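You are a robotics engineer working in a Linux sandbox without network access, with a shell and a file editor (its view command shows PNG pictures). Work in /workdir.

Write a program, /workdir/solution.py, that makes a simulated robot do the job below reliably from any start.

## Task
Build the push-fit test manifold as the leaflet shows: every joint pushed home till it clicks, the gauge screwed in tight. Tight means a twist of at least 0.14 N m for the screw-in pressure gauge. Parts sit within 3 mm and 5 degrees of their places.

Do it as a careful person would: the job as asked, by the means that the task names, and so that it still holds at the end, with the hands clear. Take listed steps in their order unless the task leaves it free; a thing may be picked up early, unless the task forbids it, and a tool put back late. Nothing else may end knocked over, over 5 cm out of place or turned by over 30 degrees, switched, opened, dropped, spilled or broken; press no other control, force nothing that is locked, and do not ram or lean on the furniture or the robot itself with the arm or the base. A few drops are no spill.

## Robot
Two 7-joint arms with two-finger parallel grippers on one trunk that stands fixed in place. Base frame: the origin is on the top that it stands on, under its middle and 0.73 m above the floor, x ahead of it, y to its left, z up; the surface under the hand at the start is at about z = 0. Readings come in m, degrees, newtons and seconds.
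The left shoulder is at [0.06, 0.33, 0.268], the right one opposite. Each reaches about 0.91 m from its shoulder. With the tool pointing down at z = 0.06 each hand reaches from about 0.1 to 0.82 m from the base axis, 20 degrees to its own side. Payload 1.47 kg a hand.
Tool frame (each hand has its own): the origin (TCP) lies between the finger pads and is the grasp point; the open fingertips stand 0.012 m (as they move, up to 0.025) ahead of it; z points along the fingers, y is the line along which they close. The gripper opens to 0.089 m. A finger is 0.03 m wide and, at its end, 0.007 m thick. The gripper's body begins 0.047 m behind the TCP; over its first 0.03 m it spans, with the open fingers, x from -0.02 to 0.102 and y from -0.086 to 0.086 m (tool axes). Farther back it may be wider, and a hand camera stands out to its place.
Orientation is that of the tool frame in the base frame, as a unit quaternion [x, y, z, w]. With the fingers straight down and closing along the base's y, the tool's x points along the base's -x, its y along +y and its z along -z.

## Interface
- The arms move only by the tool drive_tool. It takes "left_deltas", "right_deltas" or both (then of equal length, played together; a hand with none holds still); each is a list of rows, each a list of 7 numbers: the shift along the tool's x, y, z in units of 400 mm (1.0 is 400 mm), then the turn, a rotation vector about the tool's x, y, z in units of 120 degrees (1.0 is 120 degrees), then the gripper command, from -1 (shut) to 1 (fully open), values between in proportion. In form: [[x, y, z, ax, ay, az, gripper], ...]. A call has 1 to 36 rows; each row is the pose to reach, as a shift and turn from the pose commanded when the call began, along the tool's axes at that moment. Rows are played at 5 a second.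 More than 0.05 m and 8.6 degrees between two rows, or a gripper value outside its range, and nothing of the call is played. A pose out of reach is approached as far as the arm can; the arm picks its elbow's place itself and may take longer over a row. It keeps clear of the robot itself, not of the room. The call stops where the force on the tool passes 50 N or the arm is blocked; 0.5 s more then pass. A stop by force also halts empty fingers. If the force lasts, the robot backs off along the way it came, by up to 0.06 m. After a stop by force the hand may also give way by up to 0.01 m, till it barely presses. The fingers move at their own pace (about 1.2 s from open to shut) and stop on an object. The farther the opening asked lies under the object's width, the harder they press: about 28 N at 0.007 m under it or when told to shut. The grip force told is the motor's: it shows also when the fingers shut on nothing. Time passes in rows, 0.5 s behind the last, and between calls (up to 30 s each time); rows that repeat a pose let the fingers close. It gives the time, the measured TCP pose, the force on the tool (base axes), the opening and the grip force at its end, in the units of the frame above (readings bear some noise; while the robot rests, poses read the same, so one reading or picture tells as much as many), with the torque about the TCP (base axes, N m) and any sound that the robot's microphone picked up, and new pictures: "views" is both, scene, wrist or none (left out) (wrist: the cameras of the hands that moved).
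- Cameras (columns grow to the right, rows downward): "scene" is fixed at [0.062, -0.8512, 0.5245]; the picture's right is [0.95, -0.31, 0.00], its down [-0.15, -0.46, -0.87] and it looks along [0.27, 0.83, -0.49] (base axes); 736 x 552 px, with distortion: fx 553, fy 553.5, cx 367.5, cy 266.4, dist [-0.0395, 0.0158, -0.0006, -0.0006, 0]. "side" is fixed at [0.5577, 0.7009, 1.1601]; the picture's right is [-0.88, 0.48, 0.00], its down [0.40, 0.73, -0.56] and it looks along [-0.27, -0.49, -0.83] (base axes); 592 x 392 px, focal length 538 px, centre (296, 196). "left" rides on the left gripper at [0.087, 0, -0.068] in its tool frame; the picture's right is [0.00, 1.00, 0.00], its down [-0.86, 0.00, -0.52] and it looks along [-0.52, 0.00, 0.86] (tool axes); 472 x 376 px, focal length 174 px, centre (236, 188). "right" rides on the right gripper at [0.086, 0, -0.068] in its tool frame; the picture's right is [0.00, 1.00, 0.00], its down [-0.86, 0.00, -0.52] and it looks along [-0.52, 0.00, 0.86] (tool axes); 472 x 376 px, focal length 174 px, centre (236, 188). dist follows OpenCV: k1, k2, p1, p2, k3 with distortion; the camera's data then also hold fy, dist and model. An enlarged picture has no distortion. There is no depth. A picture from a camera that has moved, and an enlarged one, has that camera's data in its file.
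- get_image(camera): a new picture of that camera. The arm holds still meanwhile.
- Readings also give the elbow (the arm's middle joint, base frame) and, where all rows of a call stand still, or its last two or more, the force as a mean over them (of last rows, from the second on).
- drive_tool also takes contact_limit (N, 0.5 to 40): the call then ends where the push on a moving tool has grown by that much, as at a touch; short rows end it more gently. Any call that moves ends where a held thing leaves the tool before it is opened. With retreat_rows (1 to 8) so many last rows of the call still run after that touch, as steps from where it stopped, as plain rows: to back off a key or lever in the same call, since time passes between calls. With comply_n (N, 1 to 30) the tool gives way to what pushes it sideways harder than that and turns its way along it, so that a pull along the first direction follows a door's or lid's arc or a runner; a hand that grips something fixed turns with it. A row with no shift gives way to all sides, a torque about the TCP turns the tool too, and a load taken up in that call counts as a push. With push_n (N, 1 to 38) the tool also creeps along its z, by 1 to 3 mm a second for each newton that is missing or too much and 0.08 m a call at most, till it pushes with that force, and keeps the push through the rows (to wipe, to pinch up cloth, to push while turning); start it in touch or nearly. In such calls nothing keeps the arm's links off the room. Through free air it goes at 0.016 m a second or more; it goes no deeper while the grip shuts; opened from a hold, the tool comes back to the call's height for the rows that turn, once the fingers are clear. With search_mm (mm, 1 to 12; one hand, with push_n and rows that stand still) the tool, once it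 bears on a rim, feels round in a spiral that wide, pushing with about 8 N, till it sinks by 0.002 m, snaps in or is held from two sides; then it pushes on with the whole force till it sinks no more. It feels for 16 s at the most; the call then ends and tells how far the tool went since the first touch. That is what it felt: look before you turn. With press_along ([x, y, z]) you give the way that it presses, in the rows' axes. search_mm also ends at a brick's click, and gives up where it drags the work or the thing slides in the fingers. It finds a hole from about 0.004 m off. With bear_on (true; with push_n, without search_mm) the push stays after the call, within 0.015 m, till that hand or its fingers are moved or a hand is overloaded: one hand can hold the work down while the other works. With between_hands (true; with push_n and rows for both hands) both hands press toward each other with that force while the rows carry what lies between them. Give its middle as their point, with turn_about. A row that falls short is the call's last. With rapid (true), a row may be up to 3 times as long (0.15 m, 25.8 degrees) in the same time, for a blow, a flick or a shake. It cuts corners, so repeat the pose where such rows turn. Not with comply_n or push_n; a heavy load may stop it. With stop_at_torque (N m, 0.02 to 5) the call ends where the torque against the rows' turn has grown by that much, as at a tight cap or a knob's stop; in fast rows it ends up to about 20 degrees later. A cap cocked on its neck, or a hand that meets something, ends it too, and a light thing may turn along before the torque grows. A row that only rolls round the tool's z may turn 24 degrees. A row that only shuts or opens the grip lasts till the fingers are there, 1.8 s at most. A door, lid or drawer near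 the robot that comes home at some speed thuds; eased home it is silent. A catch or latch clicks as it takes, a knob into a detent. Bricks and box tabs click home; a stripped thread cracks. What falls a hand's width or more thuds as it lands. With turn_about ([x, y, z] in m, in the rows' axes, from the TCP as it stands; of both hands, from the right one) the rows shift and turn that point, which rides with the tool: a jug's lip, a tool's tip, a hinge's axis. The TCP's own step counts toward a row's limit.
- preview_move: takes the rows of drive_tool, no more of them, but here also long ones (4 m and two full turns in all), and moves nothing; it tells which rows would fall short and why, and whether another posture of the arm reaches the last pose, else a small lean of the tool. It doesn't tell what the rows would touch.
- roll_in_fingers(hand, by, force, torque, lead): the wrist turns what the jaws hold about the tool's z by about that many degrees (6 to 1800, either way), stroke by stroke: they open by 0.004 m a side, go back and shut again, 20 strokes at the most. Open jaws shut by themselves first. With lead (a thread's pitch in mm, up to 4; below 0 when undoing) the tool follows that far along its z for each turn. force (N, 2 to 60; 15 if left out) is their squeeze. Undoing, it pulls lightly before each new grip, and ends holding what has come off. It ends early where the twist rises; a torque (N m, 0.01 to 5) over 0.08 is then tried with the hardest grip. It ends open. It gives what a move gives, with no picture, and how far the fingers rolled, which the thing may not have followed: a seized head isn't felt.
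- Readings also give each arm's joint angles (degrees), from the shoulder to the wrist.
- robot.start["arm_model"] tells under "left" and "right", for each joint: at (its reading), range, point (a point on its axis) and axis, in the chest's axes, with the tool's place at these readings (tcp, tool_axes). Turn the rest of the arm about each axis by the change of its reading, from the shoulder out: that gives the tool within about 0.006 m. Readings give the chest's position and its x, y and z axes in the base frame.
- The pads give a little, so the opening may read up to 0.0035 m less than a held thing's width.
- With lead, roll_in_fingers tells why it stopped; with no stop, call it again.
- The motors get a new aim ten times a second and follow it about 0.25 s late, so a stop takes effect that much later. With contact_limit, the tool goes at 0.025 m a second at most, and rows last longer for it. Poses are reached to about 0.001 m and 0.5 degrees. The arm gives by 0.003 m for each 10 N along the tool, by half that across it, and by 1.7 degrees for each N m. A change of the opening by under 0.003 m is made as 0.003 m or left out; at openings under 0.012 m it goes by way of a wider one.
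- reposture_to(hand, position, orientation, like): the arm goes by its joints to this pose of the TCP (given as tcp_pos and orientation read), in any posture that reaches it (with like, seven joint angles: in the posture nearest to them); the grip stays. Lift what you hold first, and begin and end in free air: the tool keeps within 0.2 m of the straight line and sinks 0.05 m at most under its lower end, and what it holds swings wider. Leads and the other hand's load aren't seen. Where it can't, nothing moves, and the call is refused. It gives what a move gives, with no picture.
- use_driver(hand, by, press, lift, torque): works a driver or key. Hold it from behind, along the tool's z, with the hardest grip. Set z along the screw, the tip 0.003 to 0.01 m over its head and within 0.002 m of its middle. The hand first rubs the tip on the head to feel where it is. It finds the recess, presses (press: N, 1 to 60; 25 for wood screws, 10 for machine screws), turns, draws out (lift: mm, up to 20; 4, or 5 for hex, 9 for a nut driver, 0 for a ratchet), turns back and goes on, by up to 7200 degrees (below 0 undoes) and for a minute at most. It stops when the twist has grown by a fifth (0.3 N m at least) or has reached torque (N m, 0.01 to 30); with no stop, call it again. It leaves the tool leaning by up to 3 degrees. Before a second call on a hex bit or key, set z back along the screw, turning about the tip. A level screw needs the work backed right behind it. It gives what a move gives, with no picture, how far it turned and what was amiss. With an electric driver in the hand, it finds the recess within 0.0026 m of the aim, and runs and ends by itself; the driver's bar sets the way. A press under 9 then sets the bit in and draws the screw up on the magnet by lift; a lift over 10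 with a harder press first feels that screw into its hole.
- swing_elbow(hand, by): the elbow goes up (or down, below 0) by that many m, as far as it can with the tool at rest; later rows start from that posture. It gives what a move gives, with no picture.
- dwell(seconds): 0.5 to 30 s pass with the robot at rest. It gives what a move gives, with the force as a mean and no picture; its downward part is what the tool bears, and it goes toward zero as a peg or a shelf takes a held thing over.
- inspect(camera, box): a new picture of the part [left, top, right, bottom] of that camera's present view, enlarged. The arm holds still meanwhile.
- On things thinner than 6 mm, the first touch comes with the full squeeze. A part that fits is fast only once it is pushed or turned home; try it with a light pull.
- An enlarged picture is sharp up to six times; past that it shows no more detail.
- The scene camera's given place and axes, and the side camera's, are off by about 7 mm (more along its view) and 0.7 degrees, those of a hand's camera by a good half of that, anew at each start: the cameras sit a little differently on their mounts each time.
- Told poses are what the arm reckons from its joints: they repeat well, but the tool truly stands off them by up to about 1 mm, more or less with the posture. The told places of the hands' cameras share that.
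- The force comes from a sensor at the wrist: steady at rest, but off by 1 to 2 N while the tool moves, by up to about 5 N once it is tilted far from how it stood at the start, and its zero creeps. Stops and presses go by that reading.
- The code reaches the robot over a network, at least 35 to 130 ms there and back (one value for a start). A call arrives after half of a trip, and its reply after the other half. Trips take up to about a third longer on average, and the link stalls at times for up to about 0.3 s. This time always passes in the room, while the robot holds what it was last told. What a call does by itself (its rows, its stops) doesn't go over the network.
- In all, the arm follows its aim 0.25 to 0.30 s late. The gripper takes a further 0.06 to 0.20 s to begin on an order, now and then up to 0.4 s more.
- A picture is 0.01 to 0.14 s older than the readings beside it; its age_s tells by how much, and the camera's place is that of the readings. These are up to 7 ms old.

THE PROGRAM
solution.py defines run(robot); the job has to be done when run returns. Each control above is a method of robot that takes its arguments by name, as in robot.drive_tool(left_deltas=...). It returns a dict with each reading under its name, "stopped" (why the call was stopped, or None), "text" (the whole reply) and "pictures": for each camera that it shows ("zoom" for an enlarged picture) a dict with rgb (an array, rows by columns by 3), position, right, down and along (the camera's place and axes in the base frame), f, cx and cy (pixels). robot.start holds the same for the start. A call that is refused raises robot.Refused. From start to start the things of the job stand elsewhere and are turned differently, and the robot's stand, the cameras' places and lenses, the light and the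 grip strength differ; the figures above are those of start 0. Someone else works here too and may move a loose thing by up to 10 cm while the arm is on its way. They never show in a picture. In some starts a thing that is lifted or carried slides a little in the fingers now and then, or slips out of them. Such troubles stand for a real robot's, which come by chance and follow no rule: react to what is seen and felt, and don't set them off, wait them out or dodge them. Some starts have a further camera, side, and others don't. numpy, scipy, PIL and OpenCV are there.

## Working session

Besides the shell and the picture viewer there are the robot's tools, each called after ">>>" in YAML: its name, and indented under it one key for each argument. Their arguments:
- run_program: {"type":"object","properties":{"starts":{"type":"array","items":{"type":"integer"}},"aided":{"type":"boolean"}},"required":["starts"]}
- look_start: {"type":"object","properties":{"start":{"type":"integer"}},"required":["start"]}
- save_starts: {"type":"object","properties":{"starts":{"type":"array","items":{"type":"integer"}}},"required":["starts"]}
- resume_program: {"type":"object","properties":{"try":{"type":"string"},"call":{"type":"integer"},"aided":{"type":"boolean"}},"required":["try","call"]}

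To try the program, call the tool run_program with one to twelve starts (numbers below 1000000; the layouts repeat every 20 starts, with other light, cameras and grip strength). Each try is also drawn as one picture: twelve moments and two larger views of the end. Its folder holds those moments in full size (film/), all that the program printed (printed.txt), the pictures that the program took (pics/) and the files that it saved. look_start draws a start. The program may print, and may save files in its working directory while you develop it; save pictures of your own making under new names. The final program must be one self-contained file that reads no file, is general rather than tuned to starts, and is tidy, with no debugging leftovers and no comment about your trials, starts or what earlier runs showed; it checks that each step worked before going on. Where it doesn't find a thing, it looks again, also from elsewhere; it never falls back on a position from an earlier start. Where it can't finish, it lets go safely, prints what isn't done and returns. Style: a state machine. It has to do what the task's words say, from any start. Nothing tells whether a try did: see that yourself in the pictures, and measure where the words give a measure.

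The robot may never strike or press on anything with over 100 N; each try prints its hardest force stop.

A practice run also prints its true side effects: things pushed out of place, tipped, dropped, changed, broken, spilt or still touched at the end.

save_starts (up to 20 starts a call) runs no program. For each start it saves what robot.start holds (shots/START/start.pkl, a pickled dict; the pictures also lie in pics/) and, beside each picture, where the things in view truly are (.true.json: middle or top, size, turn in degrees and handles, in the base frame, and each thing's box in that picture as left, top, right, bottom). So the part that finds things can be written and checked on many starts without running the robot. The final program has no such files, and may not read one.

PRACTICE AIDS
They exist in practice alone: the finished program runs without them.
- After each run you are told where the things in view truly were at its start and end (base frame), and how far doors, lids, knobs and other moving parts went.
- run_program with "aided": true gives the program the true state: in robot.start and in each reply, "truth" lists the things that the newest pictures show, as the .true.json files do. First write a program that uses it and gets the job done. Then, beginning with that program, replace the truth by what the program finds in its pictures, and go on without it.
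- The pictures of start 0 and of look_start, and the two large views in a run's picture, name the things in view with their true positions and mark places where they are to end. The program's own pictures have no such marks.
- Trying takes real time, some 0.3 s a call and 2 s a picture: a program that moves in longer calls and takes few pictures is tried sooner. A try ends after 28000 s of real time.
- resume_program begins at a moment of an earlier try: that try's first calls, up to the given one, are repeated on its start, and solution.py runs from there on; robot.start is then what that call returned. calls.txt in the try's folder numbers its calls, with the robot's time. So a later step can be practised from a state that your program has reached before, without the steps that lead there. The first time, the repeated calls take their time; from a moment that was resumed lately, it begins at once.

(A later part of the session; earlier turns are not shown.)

```bash
cd /workdir && cat src/40_vision.py
```

```text
# ---------------------------------------------------------------------------
# Seeing: colours, painting the shapes into a picture, matching and fitting
# ---------------------------------------------------------------------------

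# Each colour's shades: mean and spread of (log red/green, log blue/green, log brightness) after white balance.
SHADES = (('table',  (-0.18, 0.20, 4.50), (0.045, 0.045, 0.45)),
          ('white',  (0.00, 0.00, 5.10), (0.035, 0.035, 0.35)),
          ('grey',   (-0.03, 0.045, 4.60), (0.025, 0.025, 0.30)),
          ('black',  (0.00, 0.01, 3.50), (0.06, 0.06, 0.42)),
          ('wood',   (0.24, -0.37, 4.65), (0.04, 0.06, 0.32)),
          ('copper', (0.47, -0.28, 4.40), (0.09, 0.09, 0.40)),
          ('copper', (0.62, -0.60, 4.15), (0.12, 0.22, 0.30)),
          ('copper', (0.26, -0.15, 5.10), (0.10, 0.07, 0.25)),
          ('brass',  (0.17, -0.52, 4.30), (0.05, 0.09, 0.40)),
          ('brass',  (0.10, -0.40, 5.10), (0.04, 0.12, 0.25)),
          ('red',    (1.02, -0.03, 4.20), (0.17, 0.08, 0.35)),
          ('green',  (-0.53, -0.50, 4.10), (0.15, 0.14, 0.40)),
          ('blue',   (-0.34, 0.53, 4.30), (0.09, 0.09, 0.40)),
          ('blue',   (-0.08, 0.38, 4.10), (0.10, 0.09, 0.30)),
          ('yellow', (0.16, -1.20, 4.60), (0.05, 0.28, 0.40)),
          ('bore',   (0.90, -0.08, 2.70), (0.30, 0.14, 0.35)),
          ('bore',   (0.35, -0.42, 3.25), (0.08, 0.10, 0.40)))
NAMES = list(dict.fromkeys(name for name, _, _ in SHADES)) + ['chrome', 'hidden']
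AKIN = {'table': {'black': 0.7, 'grey': 0.7}, 'white': {'grey': 0.7}, 'grey': {'white': 0.5, 'black': 0.5},
        'black': {'grey': 0.3, 'bore': 0.7}, 'wood': {'brass': 0.6, 'copper': 0.3, 'bore': 0.5},
        'copper': {'wood': 0.25, 'red': 0.3, 'white': 0.2}, 'brass': {'yellow': 0.7, 'wood': 0.6},
        'yellow': {'brass': 0.5}, 'blue': {'table': 0.15}, 'bore': {'black': 0.9, 'copper': 0.4, 'red': 0.6},
        'chrome': {'white': 0.9, 'grey': 0.9, 'black': 0.9, 'table': 0.4, 'wood': 0.4}}


def tones(rgb):
    """(log red/green, log blue/green, log brightness) of each pixel."""
    red, green, blue = cv2.split(np.log(np.asarray(rgb, np.float32) + 8))
    return cv2.merge([red - green, blue - green, (red + green + blue) / 3])


@dataclass
class Lens:
    """What has been learned about one camera."""
    correction: np.ndarray = field(default_factory=lambda: np.eye(4))
    white: np.ndarray = field(default_factory=lambda: np.zeros(3, np.float32))
    table: np.ndarray = field(default_factory=lambda: np.array(SHADES[0][1]))

    def balance(self, rgb, pixels):
        """From the pixels of a wide picture that show the bench: white is its pale things, the table the rest."""
        seen = tones(cv2.blur(rgb, (3, 3)))
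        middle = seen.shape[1] // 2
        housing = np.median(seen[-30:-4, middle - 45:middle + 45], axis=(0, 1))
        bench = seen[pixels[:, 1], pixels[:, 0]]
        tinted = bench[np.linalg.norm(bench[:, :2] - housing[:2], axis=1) > 0.12]
        trials = tinted[::1 + len(tinted) // 200]
        alike = np.linalg.norm(tinted[:, :2] - trials[:, None, :2], axis=-1) < 0.07
        table = np.median(tinted[alike[alike.sum(1).argmax()]], 0)
        pale = bench[(np.linalg.norm(bench[:, :2] - housing[:2], axis=1) < 0.12) & (bench[:, 2] > table[2] + 0.35)]
        self.white[:2] = (np.median(pale, 0) if len(pale) > 200 else housing)[:2]
        self.table[:2] = (table - self.white)[:2]


class View:
    """A picture with its camera. Pixel coordinates count from the first pixel's middle."""

    def __init__(self, tone, told, lens, focal, centre, scenery=(), swivel=np.eye(4)):
        self.tone, self.told, self.lens, self.swivel = tone, told, lens, swivel
        self.focal, self.centre, self.scenery = focal, np.asarray(centre, float), list(scenery)
        self._shares = None

    @classmethod
    def of(cls, picture, lens, scenery=()):
        told = frame(picture['position'], np.transpose([picture[axis] for axis in ('right', 'down', 'along')]))
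        return cls(tones(picture['rgb']) - lens.white, told, lens, picture['f'],
                   (picture['cx'] - 0.5, picture['cy'] - 0.5), scenery)

    @property
    def pose(self):
        return self.told @ self.lens.correction @ self.swivel

    @property
    def size(self):
        return np.array(self.tone.shape[1::-1])

    def project(self, points):
        local = carry(inverse(self.pose), points)
        return self.centre + self.focal * local[..., :2] / np.maximum(local[..., 2:], 1e-3)

    def shows(self, point, border=0):
        pixel = self.project(point)
        return bool(((pixel >= border) & (pixel < self.size - border)).all())

    def at_height(self, pixel, height):
        """Where the pixel's ray meets the level plane."""
        pose = self.pose
        ray = pose[:3, :3] @ np.r_[(pixel - self.centre) / self.focal, 1]
        return pose[:3, 3] + ray * (height - pose[2, 3]) / min(ray[2], -0.05)

    def grain(self, point):
        """Metres per pixel at the point."""
        return carry(inverse(self.pose), point)[2] / self.focal

    def facing(self, point, half, grain):
        """The part of this view round a point, as a camera turned toward it would show it."""
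        toward = carry(inverse(self.told @ self.lens.correction), point)
        right = unit(np.cross((0, 1, 0), toward))
        swivel = frame(axes=np.transpose([right, np.cross(unit(toward), right), unit(toward)]))
        focal, middle = np.linalg.norm(toward) / grain, int(half / grain)
        inner = np.array([[self.focal, 0, self.centre[0]], [0, self.focal, self.centre[1]], [0, 0, 1]])
        outer = np.array([[focal, 0, middle], [0, focal, middle], [0, 0, 1]])
        warp = inner @ (inverse(self.swivel) @ swivel)[:3, :3] @ np.linalg.inv(outer)
        blur = max(1, int(round(grain / self.grain(point))))
        tone = cv2.warpPerspective(cv2.blur(self.tone, (blur | 1, blur | 1)), warp, (2 * middle + 1,) * 2,
                                   flags=cv2.INTER_LINEAR | cv2.WARP_INVERSE_MAP, borderValue=(0, 0, -9))
        return View(tone, self.told, self.lens, focal, (middle, middle), self.scenery, swivel)

    def valid(self):
        return self.tone[..., 2] > 1.5

    def shares(self):
        """For each of NAMES, how well each pixel passes for that colour, from 0 to 1."""
        if self._shares is None:
            smooth = cv2.GaussianBlur(self.tone, (0, 0), 0.7)
            odds = dict.fromkeys(NAMES, 0)
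            for name, mean, spread in SHADES:
                apart = (smooth - np.float32(self.lens.table if name == 'table' else mean)) / np.float32(spread)
                odds[name] += (1 + (apart * apart).sum(-1) / 6) ** -4.5 / float(np.prod(spread)) ** 0.7
            total = sum(odds.values()) + 0.02
            self._shares = np.array([
                (odds[name] + sum(share * odds[other] for other, share in AKIN.get(name, {}).items())) / total
                for name in NAMES], np.float32)
        return self._shares


def paint(view, bodies):
    """Paints the bodies from far to near. Gives each pixel's index into the strokes (-1: none), and the
    strokes as (body, piece, the outline's corners in the body's frame, the same in pixels)."""
    camera, strokes = inverse(view.pose), []
    for body in bodies:
        to_camera = camera @ body.pose
        for piece in body.pieces:
            corners = np.maximum(piece.corners, (-1, -1, body.sunk)) if body.sunk else piece.corners
            local = carry(to_camera, corners)
            ahead = local[:, 2] > 0.01
            if not ahead.any():
                continue
            distance = np.linalg.norm(local.mean(0))
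            if not ahead.all():
                front, back = local[ahead, None], local[None, ~ahead]
                cuts = front + (back - front) * (front[..., 2:] - 0.01) / (front[..., 2:] - back[..., 2:])
                local = np.vstack([local[ahead], cuts.reshape(-1, 3)])
                corners = carry(inverse(to_camera), local)
            pixels = view.centre + view.focal * local[:, :2] / local[:, 2:]
            if (pixels.max(0) < 0).any() or (pixels.min(0) > view.size).any():
                continue
            hull = cv2.convexHull(pixels.astype(np.float32), returnPoints=False)[:, 0]
            strokes.append(((body.front, piece.layer, -distance), (body, piece, corners[hull], pixels[hull])))
    strokes = [stroke for _, stroke in sorted(strokes, key=lambda entry: entry[0])]
    canvas = np.full(view.tone.shape[:2], -1, np.int16)
    for index, (_, _, _, pixels) in enumerate(strokes):
        cv2.fillConvexPoly(canvas, np.round(np.clip(pixels, -3e4, 3e4) * 8).astype(np.int32), index, shift=3)
    return canvas, strokes


def colour_numbers(strokes):
    """Each stroke's place in NAMES; the last entry stands for the bare table."""
    return np.array([NAMES.index(piece.colour) for _, piece, _, _ in strokes] + [0])


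def unexplained(view, known, slack):
    """How far each pixel differs from what the known bodies, give or take the slack in pixels, would show.
    Also: which pixels can be seen at all."""
    canvas, strokes = paint(view, list(known) + view.scenery)
    expected, shares = colour_numbers(strokes)[canvas], view.shares()
    disc = cv2.getStructuringElement(cv2.MORPH_ELLIPSE, (2 * max(1, int(round(slack))) + 1,) * 2)
    explained = np.zeros(canvas.shape, np.float32)
    for number in np.unique(expected):
        nearby = cv2.dilate((expected == number).astype(np.uint8), disc)
        explained += nearby * (1 if NAMES[number] == 'hidden' else shares[number])
    covered = np.array([body.front > 0 for body, _, _, _ in strokes] + [False])[canvas]
    visible = view.valid() & ~covered & (expected != NAMES.index('hidden'))
    return np.clip(1 - explained, 0, 1) * visible, visible


def blobs(view, colour, known, least_area, height):
    """Places at the given height where a patch of the colour shows that the known bodies do not explain."""
    middle = view.at_height(view.size / 2, height)
    strange, _ = unexplained(view, known, 0.003 / view.grain(middle))
    mask = (strange * view.shares()[NAMES.index(colour)] > 0.4).astype(np.uint8)
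    mask = cv2.morphologyEx(mask, cv2.MORPH_OPEN, np.ones((3, 3), np.uint8))
    _, _, stats, centres = cv2.connectedComponentsWithStats(mask)
    found = []
    for area, centre in zip(stats[1:, cv2.CC_STAT_AREA], centres[1:]):
        place = view.at_height(centre, height)
        if area * view.grain(place) ** 2 > least_area:
            found.append((area * view.grain(place) ** 2, place))
    return [place for _, place in sorted(found, key=lambda entry: -entry[0])]


def match(view, body, guesses, known, window, grain):
    """Slides each guessed pose of the body over the view by up to the window.
    Gives (score, pose) for each guess, best first; a score of 1 is a perfect likeness."""
    corners = np.vstack([piece.corners for piece in body.pieces if piece.colour != 'hidden'])
    local_middle = (corners.min(0) + corners.max(0)) / 2
    middles = np.array([carry(guess, local_middle) for guess in guesses])
    half = np.linalg.norm(corners - local_middle, axis=1).max() + np.ptp(middles, axis=0).max() + 5 * grain
    wide = view.facing(middles.mean(0), half + window, grain)
    steps = int(window / grain)
    inner = wide.tone[steps:wide.size[1] - steps, steps:wide.size[0] - steps]
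    narrow = View(inner, wide.told, wide.lens, wide.focal, wide.centre - steps, swivel=wide.swivel)
    strange, visible = unexplained(wide, known, max(1.0, 0.002 / grain))
    shares = wide.shares()
    own = sorted({NAMES.index(piece.colour) for piece in body.pieces} - {NAMES.index('hidden')})
    gains = {number: (shares[number] * (1.2 + 0.8 * strange) - 1) * visible for number in own}
    alike = sum(shares[number] for number in own if NAMES[number] not in ('black', 'chrome', 'bore'))
    overflow = -np.clip(alike, 0.4, 1) * strange
    results = []
    for guess, middle in zip(guesses, middles):
        canvas, strokes = paint(narrow, [Body(body.name, body.pieces, [], pose=guess, sunk=body.sunk)])
        painted = np.where(canvas >= 0, colour_numbers(strokes)[canvas], -1)
        shown = ((painted >= 0) & (painted != NAMES.index('hidden'))).astype(np.uint8)
        rim = cv2.dilate(shown, np.ones((9, 9), np.uint8)) * (1 - cv2.dilate((canvas >= 0).astype(np.uint8), None))
        total, weights = 1.5 * likeness(overflow, rim), 0
        scores = 0
        for number in own:
            area = painted == number
            if area.any():
                weights += np.sqrt(area.sum())
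                scores = scores + np.sqrt(area.sum()) * likeness(gains[number], area)
        total = total + scores / max(weights, 1)
        row, column = np.unravel_index(total.argmax(), total.shape)
        moved = wide.at_height(wide.project(middle) + (column - steps, row - steps), middle[2]) - middle
        results.append((float(total.max()), shift(*moved) @ guess))
    return sorted(results, key=lambda result: -result[0])


def likeness(gain, area):
    """The mean gain under the area, for each way of laying the area on it."""
    return cv2.matchTemplate(np.float32(gain), np.float32(area), cv2.TM_CCORR) / max(area.sum(), 1)


class Outline:
    """Points on a body's visible edges in one view, and the edges that the picture has across each."""

    def __init__(self, view, body, others, reach):
        self.view, self.body = view, body
        canvas, strokes = paint(view, [body] + [other for other in others if other is not body] + view.scenery)
        numbers = colour_numbers(strokes)
        points, normals, owners = [np.zeros((0, 3))], [np.zeros((0, 2))], [np.zeros(0, int)]
        for index, (owner, piece, corners, pixels) in enumerate(strokes):
            if owner is not body or piece.colour == 'hidden' or len(pixels) < 3:
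                continue
            sides = np.roll(pixels, -1, 0) - pixels
            lengths = np.linalg.norm(sides, axis=1)
            ends = np.cumsum(lengths)
            along = np.arange(1.0, ends[-1], max(3.0, ends[-1] / 250))
            side = np.searchsorted(ends, along)
            share = (1 - (ends[side] - along) / lengths[side])[:, None]
            points.append(corners[side] + share * (np.roll(corners, -1, 0) - corners)[side])
            normals.append(unit(sides[side]) @ [[0, -1], [1, 0]])
            owners.append(np.full(len(side), index))
        points, normals, owners = np.vstack(points), np.vstack(normals), np.concatenate(owners)
        pixels = view.project(carry(body.pose, points))
        inside = ((pixels > 4) & (pixels < view.size - 5)).all(1)
        points, normals, owners, pixels = points[inside], normals[inside], owners[inside], pixels[inside]
        within, beyond = (canvas[tuple(np.round(pixels + offset * normals).astype(int).T[::-1])] for offset in (-1.3, 2.2))
        same_body = np.array([owner is body for owner, _, _, _ in strokes] + [False])[beyond]
        keep = (within == owners) & (beyond < owners) & ~(same_body & (numbers[beyond] == numbers[owners]))
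        keep &= view.valid()[tuple(np.round(pixels).astype(int).T[::-1])]
        self.points, self.normals, self.pixels, self.start = points[keep], normals[keep], pixels[keep], body.pose
        self.outer, self.swell = ~same_body[keep], 0.0      # blur and shading make a body look thicker or thinner
        self.coaxial = np.array([piece.coaxial for _, piece, _, _ in strokes], bool)[owners[keep], None]
        self.grain = view.grain(carry(body.pose, self.points).mean(0)) if keep.any() else 1.0
        self.offsets, self.evidence = self.edges(numbers[owners[keep]], numbers[beyond[keep]], reach)

    def edges(self, colours, backgrounds, reach):
        """Along each normal: where the picture changes, and how much that looks like the change expected."""
        reach = int(reach / self.grain) + 4
        steps = np.arange(-reach - 3, reach + 4, dtype=np.float32)
        if not len(colours):
            return np.zeros((0, 1)), np.zeros((0, 1))
        lines = self.pixels[:, None] + steps[:, None] * self.normals[:, None]
        across = self.normals[:, None] @ [[0, 1], [-1, 0]]

        def sample(image, rows=slice(None)):
            return sum(cv2.remap(image, np.float32(lines[rows] + side * across[rows]), None, cv2.INTER_LINEAR,
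                                 borderMode=cv2.BORDER_REPLICATE) for side in (-1.2, 0, 1.2)) / 3

        tone = sample(self.view.tone)
        level = np.exp(tone[..., 2:] - 4.6)
        values = np.concatenate([1.5 * tone[..., :2] * level, level], -1)
        change = np.linalg.norm(values[:, 2:] - values[:, :-2], axis=-1) / 2
        before, here, after = change[:, 1:-3], change[:, 2:-2], change[:, 3:-1]
        peak = (here > before) & (here >= after) & (tone[:, 3:-3, 2] > 1.5)
        offsets = steps[3:-3] + np.where(peak, 0.5 * (after - before) / np.maximum(2 * here - before - after, 1e-6), 0)
        own, behind = np.zeros((2,) + tone.shape[:2])
        for share, numbers in ((own, colours), (behind, backgrounds)):
            for number in np.unique(numbers):
                share[numbers == number] = sample(self.view.shares()[number], numbers == number)
        ending = own[:, 1:-5] * (1 - own[:, 5:-1]) * (0.4 + 0.6 * behind[:, 5:-1])
        return offsets, peak * here ** 2 / (here ** 2 + 0.03 ** 2) * (0.15 + 0.85 * ending)

    def travel(self):
        """How far each point has gone along its normal, in pixels, since the outline was taken."""
        pose = self.body.pose
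        points = np.where(self.coaxial, carry(rolled_like(pose, self.start), self.points), carry(pose, self.points))
        return ((self.view.project(points) - self.pixels) * self.normals).sum(1) + self.outer * self.swell / self.grain

    def pull(self, width):
        """For each point the way to the edges within about the width, in metres, and how sure that is."""
        apart = (self.offsets - self.travel()[:, None]) * self.grain
        weights = self.evidence * np.exp(-0.5 * (apart / max(width, 0.7 * self.grain)) ** 2)
        total = weights.sum(1)
        return (weights * apart).sum(1) / np.maximum(total, 1e-9), total / (total + 0.12)


class Unknown:
    """A pose to be fitted: it may shift (mm) and turn (degrees) by about the given amounts in the anchor's axes."""

    def __init__(self, owner, attribute, shifts, turns, anchor=np.eye(4)):
        self.owner, self.attribute, self.anchor = owner, attribute, anchor
        self.base = inverse(anchor) @ getattr(owner, attribute)
        self.spread = np.r_[np.broadcast_to(shifts, 3) * MM, np.radians(np.broadcast_to(turns, 3))]

    def put(self, amounts):
        setattr(self.owner, self.attribute, self.anchor @ nudge(amounts * self.spread) @ self.base)


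def fit(pairs, unknowns, others, widths):
    """Moves the unknowns till the bodies' edges lie on those in the views; pairs are (view, body).
    The widths (mm) narrow the search step by step. Gives each pair's share of edge points that found an edge."""
    amounts = np.zeros(6 * len(unknowns) + len(pairs))

    def travel(values):
        for unknown, row in zip(unknowns, values[len(pairs):].reshape(-1, 6)):
            unknown.put(row)
        for outline, value in zip(outlines, values):
            outline.swell = value * max(0.1 * MM, 0.5 * outline.grain)
        return np.concatenate([outline.travel() * outline.grain for outline in outlines])

    for width in np.multiply(widths, MM):
        outlines = [Outline(view, body, others, 2.5 * width) for view, body in pairs]
        slopes = np.array([travel(amounts + 0.01 * probe) for probe in np.eye(len(amounts))])
        slopes = (slopes - travel(amounts)) / 0.01
        # Neighbouring edge points err alike, so each outline counts as a few dozen measurements.
        trust = np.concatenate([np.full(len(outline.points), 30 / max(len(outline.points), 60)
                                        / max(0.25 * width, 0.6 * outline.grain, 0.15 * MM) ** 2)
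                                for outline in outlines])
        for _ in range(6):
            ways, sure = (np.concatenate(parts) for parts in zip(*(outline.pull(width) for outline in outlines)))
            weighted = slopes * (sure * trust)
            amounts = amounts + np.linalg.solve(weighted @ slopes.T + np.eye(len(amounts)), weighted @ ways - amounts)
            travel(amounts)
    return [float(outline.pull(0.35 * MM)[1].sum() / max(len(outline.points), 20)) for outline in outlines]
```

```bash
cd /workdir && cat src/50_bench.py src/60_hand.py
```

```text
# ---------------------------------------------------------------------------
# The bench: where everything is believed to be, and finding it in pictures
# ---------------------------------------------------------------------------

SEARCH_ORDER = ('red pipe', 'green pipe', 'blue pipe', 'gauge', 'shut-off valve', 'relief valve', 'yellow pipe',
                'gauge fitting', 'stop end')
LIKELY = 0.1        # the least match score that counts as a sighting


def is_pipe(part):
    return part.name.endswith('pipe')


def is_gauge(part):
    return part.name == 'gauge'


def has_lever(part):
    return part.name == 'shut-off valve'


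def cue_colour(part):
    return part.name.split()[0] if is_pipe(part) else 'white'


class Bench:
    def __init__(self):
        self.parts, self.fixtures = make_parts(), make_fixtures()
        self.extent = np.array([[-0.1, -0.6], [0.65, 0.6]])     # the table's corners, till it has been seen
        self.surveyed, self.mounted, self.last_seen = False, [], {}

    def known(self, *without):
        bodies = list(self.fixtures.values()) + list(self.parts.values())
        return [body for body in bodies if body.pose is not None and body not in without]

    def solids(self, *without):
        (_, right), (back, left) = self.extent / MM
        wide, tall = (-2000, 2000), (-100, 2000)
        room = [box(wide, wide, (-100, 0)), box((back, 2000), wide, tall), box((-2000, -330), wide, tall),
                box(wide, (left + 50, 2000), tall), box(wide, (-2000, right - 50), tall)]
        if not self.surveyed:
            room = [box(wide, wide, (-100, 140)), box((380, 2000), (-450, 450), (0, 265)), box((650, 2000), wide, tall)]
        return room + MAST + [solid for body in self.known(*without) for solid in body.placed_solids()]

    def on_table(self, place, border=0.0):
        return bool(((place[:2] > self.extent[0] + border) & (place[:2] < self.extent[1] - border)).all())

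    def over(self, name, place, border=0.0):
        """Whether the place lies over the fixture's base, widened by the border."""
        fixture = self.fixtures[name]
        if fixture.pose is None:
            return False
        base = fixture.placed_solids()[0]
        return bool((np.abs(carry(inverse(base.pose), place))[:2] < base.half[:2] + border).all())

    def floor(self, place):
        """The height of what a thing at this place rests on."""
        for name in ('board', 'rack', 'manifold'):
            if self.over(name, place):
                base = self.fixtures[name].solids[0]
                return base.pose[2, 3] + base.half[2]
        return 0.0

    def find_table(self, views):
        places = []
        for view in views:
            coarse = (view.shares()[0][::6, ::6] > 0.8).astype(np.uint8)
            coarse &= view.tone[::6, ::6, 1] - view.tone[::6, ::6, 0] > 0.6 * (view.lens.table[1] - view.lens.table[0])
            _, labels, stats, _ = cv2.connectedComponentsWithStats(cv2.erode(coarse, np.ones((3, 3), np.uint8)))
            large = 1 + np.flatnonzero(stats[1:, cv2.CC_STAT_AREA] > 0.03 * coarse.sum())
            places += [view.at_height(6.0 * pixel[::-1], 0)[:2] for pixel in np.argwhere(np.isin(labels, large))[::5]]
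        self.extent = np.percentile(places, (0.05, 99.95), axis=0) + [[-0.015], [0.015]]

    def find_fixture(self, name, views):
        """Searches the views for the fixture and fits it. Says whether it was found."""
        body, sightings = self.fixtures[name], []
        known = self.known(body)
        for view in views:
            if name == 'leaflet':
                places = [(x, y, 0) for x in (0.38, 0.5, 0.62) for y in (-0.24, -0.12, 0, 0.12, 0.24)]
                headings, window, grain = range(-24, 25, 6), 0.07, 0.005
            else:
                cue, area, height = ('red', 6e-5, 0.05) if name == 'manifold' else ('wood', 3e-3, 0.01)
                places = [place for place in blobs(view, cue, known, area, height) if self.on_table(place)][:5]
                headings, window, grain = range(0, 180 if name == 'rack' else 360, 5), 0.045, 0.004
            for x, y, _ in places:
                guesses = [shift(x, y) @ turn('z', heading) for heading in headings]
                sightings.append(match(view, body, guesses, known, window, grain)[0] + (view,))
        if not sightings:
            return False
        score, pose, view = max(sightings, key=lambda sighting: sighting[0])
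        guesses = [pose @ turn('z', half + heading) for heading in range(-4, 5)
                   for half in ((0, 180) if name == 'board' else (0,))]
        score, pose = match(view, body, guesses, known, 0.015, 0.002)[0]
        if score < LIKELY:
            return False
        body.pose = pose
        fit([(view, body)], [Unknown(body, 'pose', (8, 8, 0), (0, 0, 3), pose)], known, (5, 2.5, 1.2))
        return True

    def stances(self, part, place, fallen):
        """The ways the part may rest with its middle at the place; one that has fallen may rest any way."""
        floor, back = self.floor(place), shift(z=-part.length / 2)
        levered = has_lever(part)
        standing = shift(place[0], place[1], floor + part.length / 2)
        lying = shift(place[0], place[1], floor + part.radius)
        stands = part.name in ('gauge', 'stop end')
        poses = []
        if stands or fallen:
            poses += [standing @ turn('z', heading) @ turn('x', flip) @ back for flip in ((0, 180) if fallen else (0,))
                      for heading in (range(0, 360, 20) if levered else (0,))]
        if fallen or not stands:
            poses += [lying @ turn('z', heading) @ turn('y', 90) @ turn('z', roll) @ back
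                      for heading in range(0, 180 if part.name == 'yellow pipe' else 360, 10)
                      for roll in ((-90, 90, 180) if levered and fallen else (-90, 90) if levered else (0,))]
        return poses

    def staged_stances(self, part, place):
        """The ways to set the part down on purpose."""
        poses = [shift(place[0], place[1])] if part.name in ('gauge', 'stop end', 'gauge fitting') else []
        return poses + [shift(place[0], place[1], part.radius) @ turn('z', heading) @ turn('y', 90)
                        @ shift(z=-part.length / 2) for heading in range(0, 360, 30)]

    def likeness(self, part, view, guesses, window, grain):
        """(score, pose) of the best guess for the part. One that stands in the rack is partly hidden by it."""
        top = self.floor(guesses[0][:3, 3])
        part.sunk = max(0, top - guesses[0][2, 3]) if abs(guesses[0][2, 2]) > 0.9 else 0
        return match(view, part, guesses, self.known(part), window, grain)[0]

    def sightings(self, part, view, fallen):
        """(score, pose, view) for each place in the view that may show the part."""
        rack, found = self.fixtures['rack'], []
        if is_pipe(part):
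            for hole in RACK_HOLES:
                pose = shift(*(rack.pose @ spot(*hole, RACK_FLOOR))[:3, 3])
                if view.shows(pose[:3, 3]):
                    found.append(self.likeness(part, view, [pose], 0.004, 0.0007) + (view,))
            if not fallen and part.name != 'yellow pipe':
                return found
        places = blobs(view, cue_colour(part), self.known(part), 4e-5 if is_pipe(part) else 1.5e-4, 0.02)
        for place in [place for place in places if self.on_table(place)][:8]:
            window = 0.03 if part.length < 0.08 else 0.05
            found.append(self.likeness(part, view, self.stances(part, place, fallen), window, 0.0012) + (view,))
        return found

    def find_part(self, part, views, fallen=False):
        """Searches the views for the loose part and fits it. Says whether it was found."""
        found = [sighting for view in views for sighting in self.sightings(part, view, fallen)]
        fitted = []
        for score, pose, view in sorted(found, key=lambda sighting: -sighting[0])[:4]:
            if score > LIKELY:
                _, part.pose = self.likeness(part, view, [pose], 0.002, 0.0007)
                support = self.settle(part, view)
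                fitted += [(score + support, part.pose, part.sunk)] * (support > 0.5 and score + support > 0.8)
        _, part.pose, part.sunk = max(fitted, key=lambda entry: entry[0], default=(0, None, 0))
        return part.pose is not None

    def confirm(self, part, view):
        """Looks for the part close to where it is believed to be, and fits it anew. Says whether it is there."""
        guesses = [part.pose] + (self.stances(part, part.middle(), True) if part.sunk < 0.01 else [])
        fitted = []
        for bonus, (score, pose) in ((0.05, self.likeness(part, view, guesses[:1], 0.006, 0.0007)),
                                     (0.00, self.likeness(part, view, guesses, 0.014, 0.0009))):
            _, part.pose = self.likeness(part, view, [pose], 0.002, 0.0007)
            support = self.settle(part, view)
            score = self.likeness(part, view, [part.pose], 0.001, 0.0007)[0]
            fitted += [(score + support + bonus, part.pose, part.sunk)] * (support > 0.4 and score + support > 0.35)
        if fitted:
            _, part.pose, part.sunk = max(fitted, key=lambda entry: entry[0])
        else:
            self.lose(part)
        return bool(fitted)

    def lose(self, part):
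        self.last_seen[part.name], part.pose = part.middle() * (1, 1, 0), None

    def loose(self):
        return [self.parts[name] for name in SEARCH_ORDER if name not in self.mounted]

    def missing(self):
        return [part for part in self.loose() if part.pose is None]

    def settle(self, part, *views):
        """Fits a resting part to the views. Gives the share of its outline that the first bears out."""
        middle, axis = part.middle(), part.pose[:3, 2]
        uneven = len({self.floor(part.point(share * part.length)) for share in (0, 0.5, 1)}) > 1 or self.floor(middle) > 0
        if abs(axis[2]) > 0.7:
            unknown = Unknown(part, 'pose', (4, 4, 0.3), (0.2, 0.2, 15), shift(*middle))
        else:
            unknown = Unknown(part, 'pose', (4, 4, 3 if uneven else 0.8), (20, 6 if uneven else 4, 8),
                              shift(*middle) @ turn('z', bearing(axis)))
        return fit([(view, part) for view in views], [unknown], self.known(), (2, 1, 0.5, 0.3))[0]


# ---------------------------------------------------------------------------
# The hands: commands, readings and pictures
# ---------------------------------------------------------------------------

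RISE = 0.035        # the way out from a part leads up by this much, then back along the fingers


def lifted(poses, height):
    return shift(z=height) @ poses


def way_out(poses, distance):
    return lifted(poses, min(distance, RISE)) @ shift(z=-max(distance - RISE, 0))


class Link:
    """Passes calls to the robot and keeps the newest readings."""

    def __init__(self, robot):
        self.robot, self.reading, self.clicks = robot, dict(robot.start), 0

    def call(self, control, **arguments):
        try:
            reply = getattr(self.robot, control)(**arguments)
        except self.robot.Refused as refusal:
            raise NoWay(f'{control} was refused: {refusal}') from refusal
        self.reading.update(reply)
        heard = [line for line in reply['text'].splitlines() if line.startswith('heard')]
        self.clicks += any('snap' in line or 'click' in line for line in heard)
        return reply


def as_piece(solid, colour, spare=0):
    x, y, z = (solid.half + solid.bulge) / MM + spare
    if solid.bulge:
        return lathe(colour, (-z, 0.5 * x), (-0.5 * z, x), (0.5 * z, x), (z, 0.5 * x), sides=10, at=solid.pose)
    if solid.round:
        return lathe(colour, (-z, x), (z, x), sides=14, at=solid.pose)
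    return block(colour, (-x, x), (-y, y), (-z, z), at=solid.pose)


def finger_solids(side, opening):
    """A finger's pad, the block behind it and the room that its links take, in the tool frame."""
    half, tip = opening / 2 / MM, fingertip(opening) / MM
    return [box((-15, 15), side * np.array([half, half + 7]), (tip - 39, tip)),
            box((-9, 9), side * np.array([half + 1, half + 14]), (tip - 50, tip - 9)),
            box((-16, 16), side * np.array([half + 2, 90]), (-70, tip - 35))]


class GripUnknown(Unknown):
    def __init__(self, hand, shifts, turns, anchor):
        super().__init__(hand, 'in_tool', shifts, turns, anchor)
        self.tool = hand.pose

    def put(self, amounts):
        super().put(amounts)
        self.owner.load.pose = self.tool @ self.owner.in_tool


class Hand:
    def __init__(self, link, side):
        self.link, self.side, self.other = link, side, None
        self.arm, self.lens = Arm(link.reading, side), Lens()
        picture = link.reading['pictures'][side]
        self.focal, self.centre = picture['f'], np.array([picture['cx'], picture['cy']])
        self.picture_size = np.array(picture['rgb'].shape[1::-1])
        self.aim = self.pose                # the pose last commanded
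        self.opening = FULL_OPENING         # the opening last commanded
        self.rest = None                    # the posture in which it waits, out of the other's way
        self.load = self.in_tool = None     # the held part and its pose in the tool frame
        self.span = 0.0                     # the held part's width between the pads
        self.entered = None                 # the move that it is in the middle of
        self.idle_force = np.zeros(3)       # what the force sensor reads in free air

    def read(self, name):
        return np.array(self.link.reading[f'{self.side}_{name}'])

    @property
    def pose(self):
        return frame(self.read('tcp_pos'), Rotation.from_quat(self.read('orientation')).as_matrix())

    @property
    def posture(self):
        return np.radians(self.read('joint angles'))

    @property
    def width(self):
        return float(self.read('width'))

    @property
    def force(self):
        return self.read('contact_force') - self.idle_force

    def tare(self):
        self.idle_force = self.read('contact_force')

    def is_near(self, move):
        return (np.linalg.norm((self.pose - move.above)[:3, 3]) < 0.03 and np.abs(self.posture - move.posture).max() < 0.6
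                and np.linalg.norm(rotation_vector(inverse(self.pose) @ move.above)) < 22)

    def holds(self):
        return self.load is not None and self.width > self.span - 0.007

    def confirm_hold(self):
        if not self.holds():
            raise Setback(f'the {self.load.name} slipped out')

    def spheres(self):
        gripper = gripper_spheres(self.width)
        return gripper if self.load is None else np.vstack([gripper, load_spheres(self.load, self.in_tool)])

    def solids(self, posture=None, spare=SELF_GAP):
        """This arm as an obstacle for the other: its column and links, and as the last three its fingers."""
        posture = self.posture if posture is None else posture
        centres, radii = self.arm.spheres(posture)
        bulky = gripper_spheres(self.width)
        bulky = np.vstack([bulky[bulky[:, 3] > 0.02], [(0, y, -0.015 - 0.4 * abs(y), 0.043) for y in (-0.05, 0, 0.05)]])
        centres, radii = np.vstack([centres, place_spheres(self.arm.tcp(posture), bulky)]), np.r_[radii, bulky[:, 3]]
        radii[:5] += spare      # the others are generous as they are
        return ((self.arm.berth if spare else self.arm.column)
                + [Solid(shift(*centre), np.zeros(3), False, radius) for centre, radius in zip(centres, radii)])

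    def update(self):
        if self.load is not None:
            self.load.pose = self.pose @ self.in_tool

    def play(self, poses, **options):
        """Plays the poses as rows. Says whether they were played to the end."""
        back, grip = inverse(self.aim), float(np.clip(2 * self.opening / FULL_OPENING - 1, -1, 1))
        rows = [[*((back @ pose)[:3, 3] / 0.4).tolist(), *(rotation_vector(back @ pose) / 120).tolist(), grip]
                for pose in poses]
        reply = self.link.call('drive_tool', **{f'{self.side}_deltas': rows}, **options)
        whole = not reply['stopped'] and 'out of reach' not in reply['text']
        self.aim = poses[-1] if whole and 'push_n' not in options else self.pose
        self.update()
        return whole

    def move(self, goal, stride=0.04, rest=0, **options):
        """Goes straight to the goal, by the stride each row, and rests there for so many rows."""
        start = self.aim
        way, twist = goal[:3, 3] - start[:3, 3], np.radians(rotation_vector(inverse(start) @ goal))
        count = max(1, int(np.ceil(max(np.linalg.norm(way) / stride, np.degrees(np.linalg.norm(twist)) / 8))))
        poses = [shift(*way * share) @ start @ nudge(np.r_[0, 0, 0, twist * share])
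                 for share in np.r_[np.arange(1, count + 1) / count, np.ones(rest)]]
        batch = max(1, min(36, int(170 / max(np.degrees(np.linalg.norm(twist)) / count, 1))))
        return all(self.play(poses[first:first + batch], **options) for first in range(0, len(poses), batch))

    def go(self, goal, **options):
        """A move that has to arrive."""
        if not self.move(goal, **options):
            raise Setback(f'the {self.side} hand was stopped short: {self.link.reading["stopped"] or "out of reach"}')

    def roll(self, **options):
        """Rolls what is between the fingers. Gives the reason why that stopped, or None."""
        reply = self.link.call('roll_in_fingers', hand=self.side, **options)
        self.aim, self.opening = self.pose, self.width
        return reply['stopped']

    def reposture(self, posture, pose):
        reply = self.link.call('reposture_to', hand=self.side, position=pose[:3, 3].tolist(),
                               orientation=Rotation.from_matrix(pose[:3, :3]).as_quat().tolist(),
                               like=np.degrees(posture).tolist())
        self.aim = self.pose if reply['stopped'] else pose
        self.update()
        if reply['stopped']:
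            raise Setback(f'the {self.side} arm was stopped on its way: {reply["stopped"]}')

    def back_out(self):
        """Leaves the move that it is in: straight up, then back along the fingers."""
        move, self.entered = self.entered, None
        rise = min(move.above[2, 3], move.goal[2, 3] + RISE) - self.pose[2, 3]
        return (rise < 0.002 or self.move(lifted(self.aim, rise), stride=0.007)) and self.move(move.above, stride=0.02)

    def set_opening(self, opening):
        if abs(opening - self.opening) > 0.001:
            self.opening = opening
            self.play([self.aim])

    def take(self, part, grasp):
        """Shuts the fingers. The pads lay the part's axis along them and centre it, or lie flat on its lever."""
        self.set_opening(0)
        if abs(self.width + 0.001 - grasp.width) > 0.0045:
            raise Setback(f'the fingers closed to {self.width / MM:.0f} mm on the {part.name}')
        in_tool, aside, self.span = inverse(self.pose) @ part.pose, grasp.aside, grasp.width
        axis = in_tool[:3, 2]
        if abs(axis[1]) < 0.7:
            held = carry(in_tool, UP * (-in_tool[:3, 3] @ axis))
            swing = nudge(np.r_[0, 0, 0, np.cross(axis, unit(axis * (1, 0, 1)))])
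            in_tool = shift(*held * (1, 0, 1)) @ swing @ shift(*-held) @ in_tool
            if aside:
                in_tool = in_tool @ turn('z', bearing(in_tool[1, :2] * np.sign(in_tool[1, 0]))) @ shift(x=-aside)
        self.load, self.in_tool, part.front, part.sunk = part, in_tool, 2, 0
        self.update()

    def grip_unknown(self, shifts, turns):
        """How the load sits in the fingers: it can slide and turn between the pads, but hardly across them."""
        axis = self.in_tool[:3, 2]
        if abs(axis[1]) > 0.7:
            return GripUnknown(self, (shifts, 0.5, shifts), (0.25, turns, 0.25), np.eye(4))
        anchor = turn('y', np.degrees(np.arctan2(axis[0], axis[2])))
        anchor[:3, 3] = carry(self.in_tool, UP * (-self.in_tool[:3, 3] @ axis))
        return GripUnknown(self, (shifts, 0.5, shifts), (0.25, turns, 10), anchor)

    def let_go(self, opening=None):
        """Counts the load as gone, and opens the fingers if an opening is given."""
        if self.load is not None:
            self.load.front = 0
        self.load = self.in_tool = None
        self.set_opening(opening or self.opening)

    def gripper_seen_from(self, eye):
        """The fingers, before or behind what they hold, and the housing."""
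        pose, bodies = self.pose, []
        for side in (-1, 1):
            pieces = map(as_piece, finger_solids(side, self.width), ('black', 'black', 'hidden'))
            before = side * carry(inverse(pose), eye)[1] > self.width / 2
            bodies.append(Body('finger', list(pieces), [], pose=pose, front=3 if before else 1))
        return bodies + [Body('housing', [block('hidden', (-25, 25), (-54, 54), (-64, -42))], [], pose=pose, front=3)]

    def scenery(self):
        """What this hand's camera sees of the robot."""
        solids = MAST + self.solids(spare=0)[:len(self.arm.column) + 6] + self.other.solids(spare=0)[:-3]
        robot = Body('robot', [as_piece(solid, 'hidden', 8) for solid in solids], [], pose=np.eye(4))
        eye = (self.pose @ CAMERA_IN_TOOL)[:3, 3]
        own = [replace(body, front=4) if self.load is None else body for body in self.gripper_seen_from(eye)]
        return [robot] + self.other.gripper_seen_from(eye) + own

    def zoom(self, box):
        return self.link.call('inspect', camera=self.side, box=[int(edge) for edge in box])['pictures']['zoom']

    def look(self, points, border):
        """An enlarged picture that takes in the points and a border (m) round them."""
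        local = carry(inverse(self.pose @ CAMERA_IN_TOOL @ self.lens.correction), np.atleast_2d(points))
        depths = np.maximum(local[:, 2:], 0.02)
        pixels, spare = self.centre + self.focal * local[:, :2] / depths, self.focal * border / depths
        low, high = (pixels - spare).min(0), (pixels + spare).max(0)
        size = self.picture_size * np.clip(((high - low) / self.picture_size).max(), 1 / 6, 1)
        corner = np.clip((low + high - size) / 2, 0, self.picture_size - size)
        return View.of(self.zoom(np.r_[corner, corner + size]), self.lens, self.scenery())

    def overview(self, scale=3):
        """The whole picture, with its upper middle pieced together from enlarged ones."""
        picture = self.link.call('get_image', camera=self.side)['pictures'][self.side]
        if not self.lens.white.any():
            ahead = np.array([(x, y, 0) for x in np.arange(0.12, 0.42, 0.004) for y in np.arange(-0.5, 0.5, 0.004)])
            pixels = View.of(picture, self.lens).project(ahead).astype(int)
            self.lens.balance(picture['rgb'], pixels[((pixels > 0) & (pixels < self.picture_size)).all(1)])
        whole = cv2.resize(picture['rgb'], None, fx=scale, fy=scale, interpolation=cv2.INTER_CUBIC).astype(np.float32)
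        tile = self.picture_size // scale
        for column, row in itertools.product((-1, 0), (0, 1)):
            corner = np.array([self.picture_size[0] // 2 + column * tile[0], row * tile[1]])
            sharp = self.zoom(np.r_[corner, corner + tile])
            ratio = scale * picture['f'] / sharp['f']
            offset = (scale * np.array([picture['cx'], picture['cy']]) - 0.5
                      - ratio * (np.array([sharp['cx'], sharp['cy']]) - 0.5))
            patch = cv2.warpAffine(sharp['rgb'].astype(np.float32), np.c_[ratio * np.eye(2), offset], whole.shape[1::-1],
                                   borderMode=cv2.BORDER_REPLICATE)
            area = np.s_[scale * corner[1]:scale * (corner[1] + tile[1]), scale * corner[0]:scale * (corner[0] + tile[0])]
            whole[area] = patch[area] * np.median(whole[area] / np.maximum(patch[area], 1))
        enlarged = {key: scale * picture[key] for key in ('f', 'cx', 'cy')}
        return View.of({**picture, **enlarged, 'rgb': whole}, self.lens, self.scenery())
```

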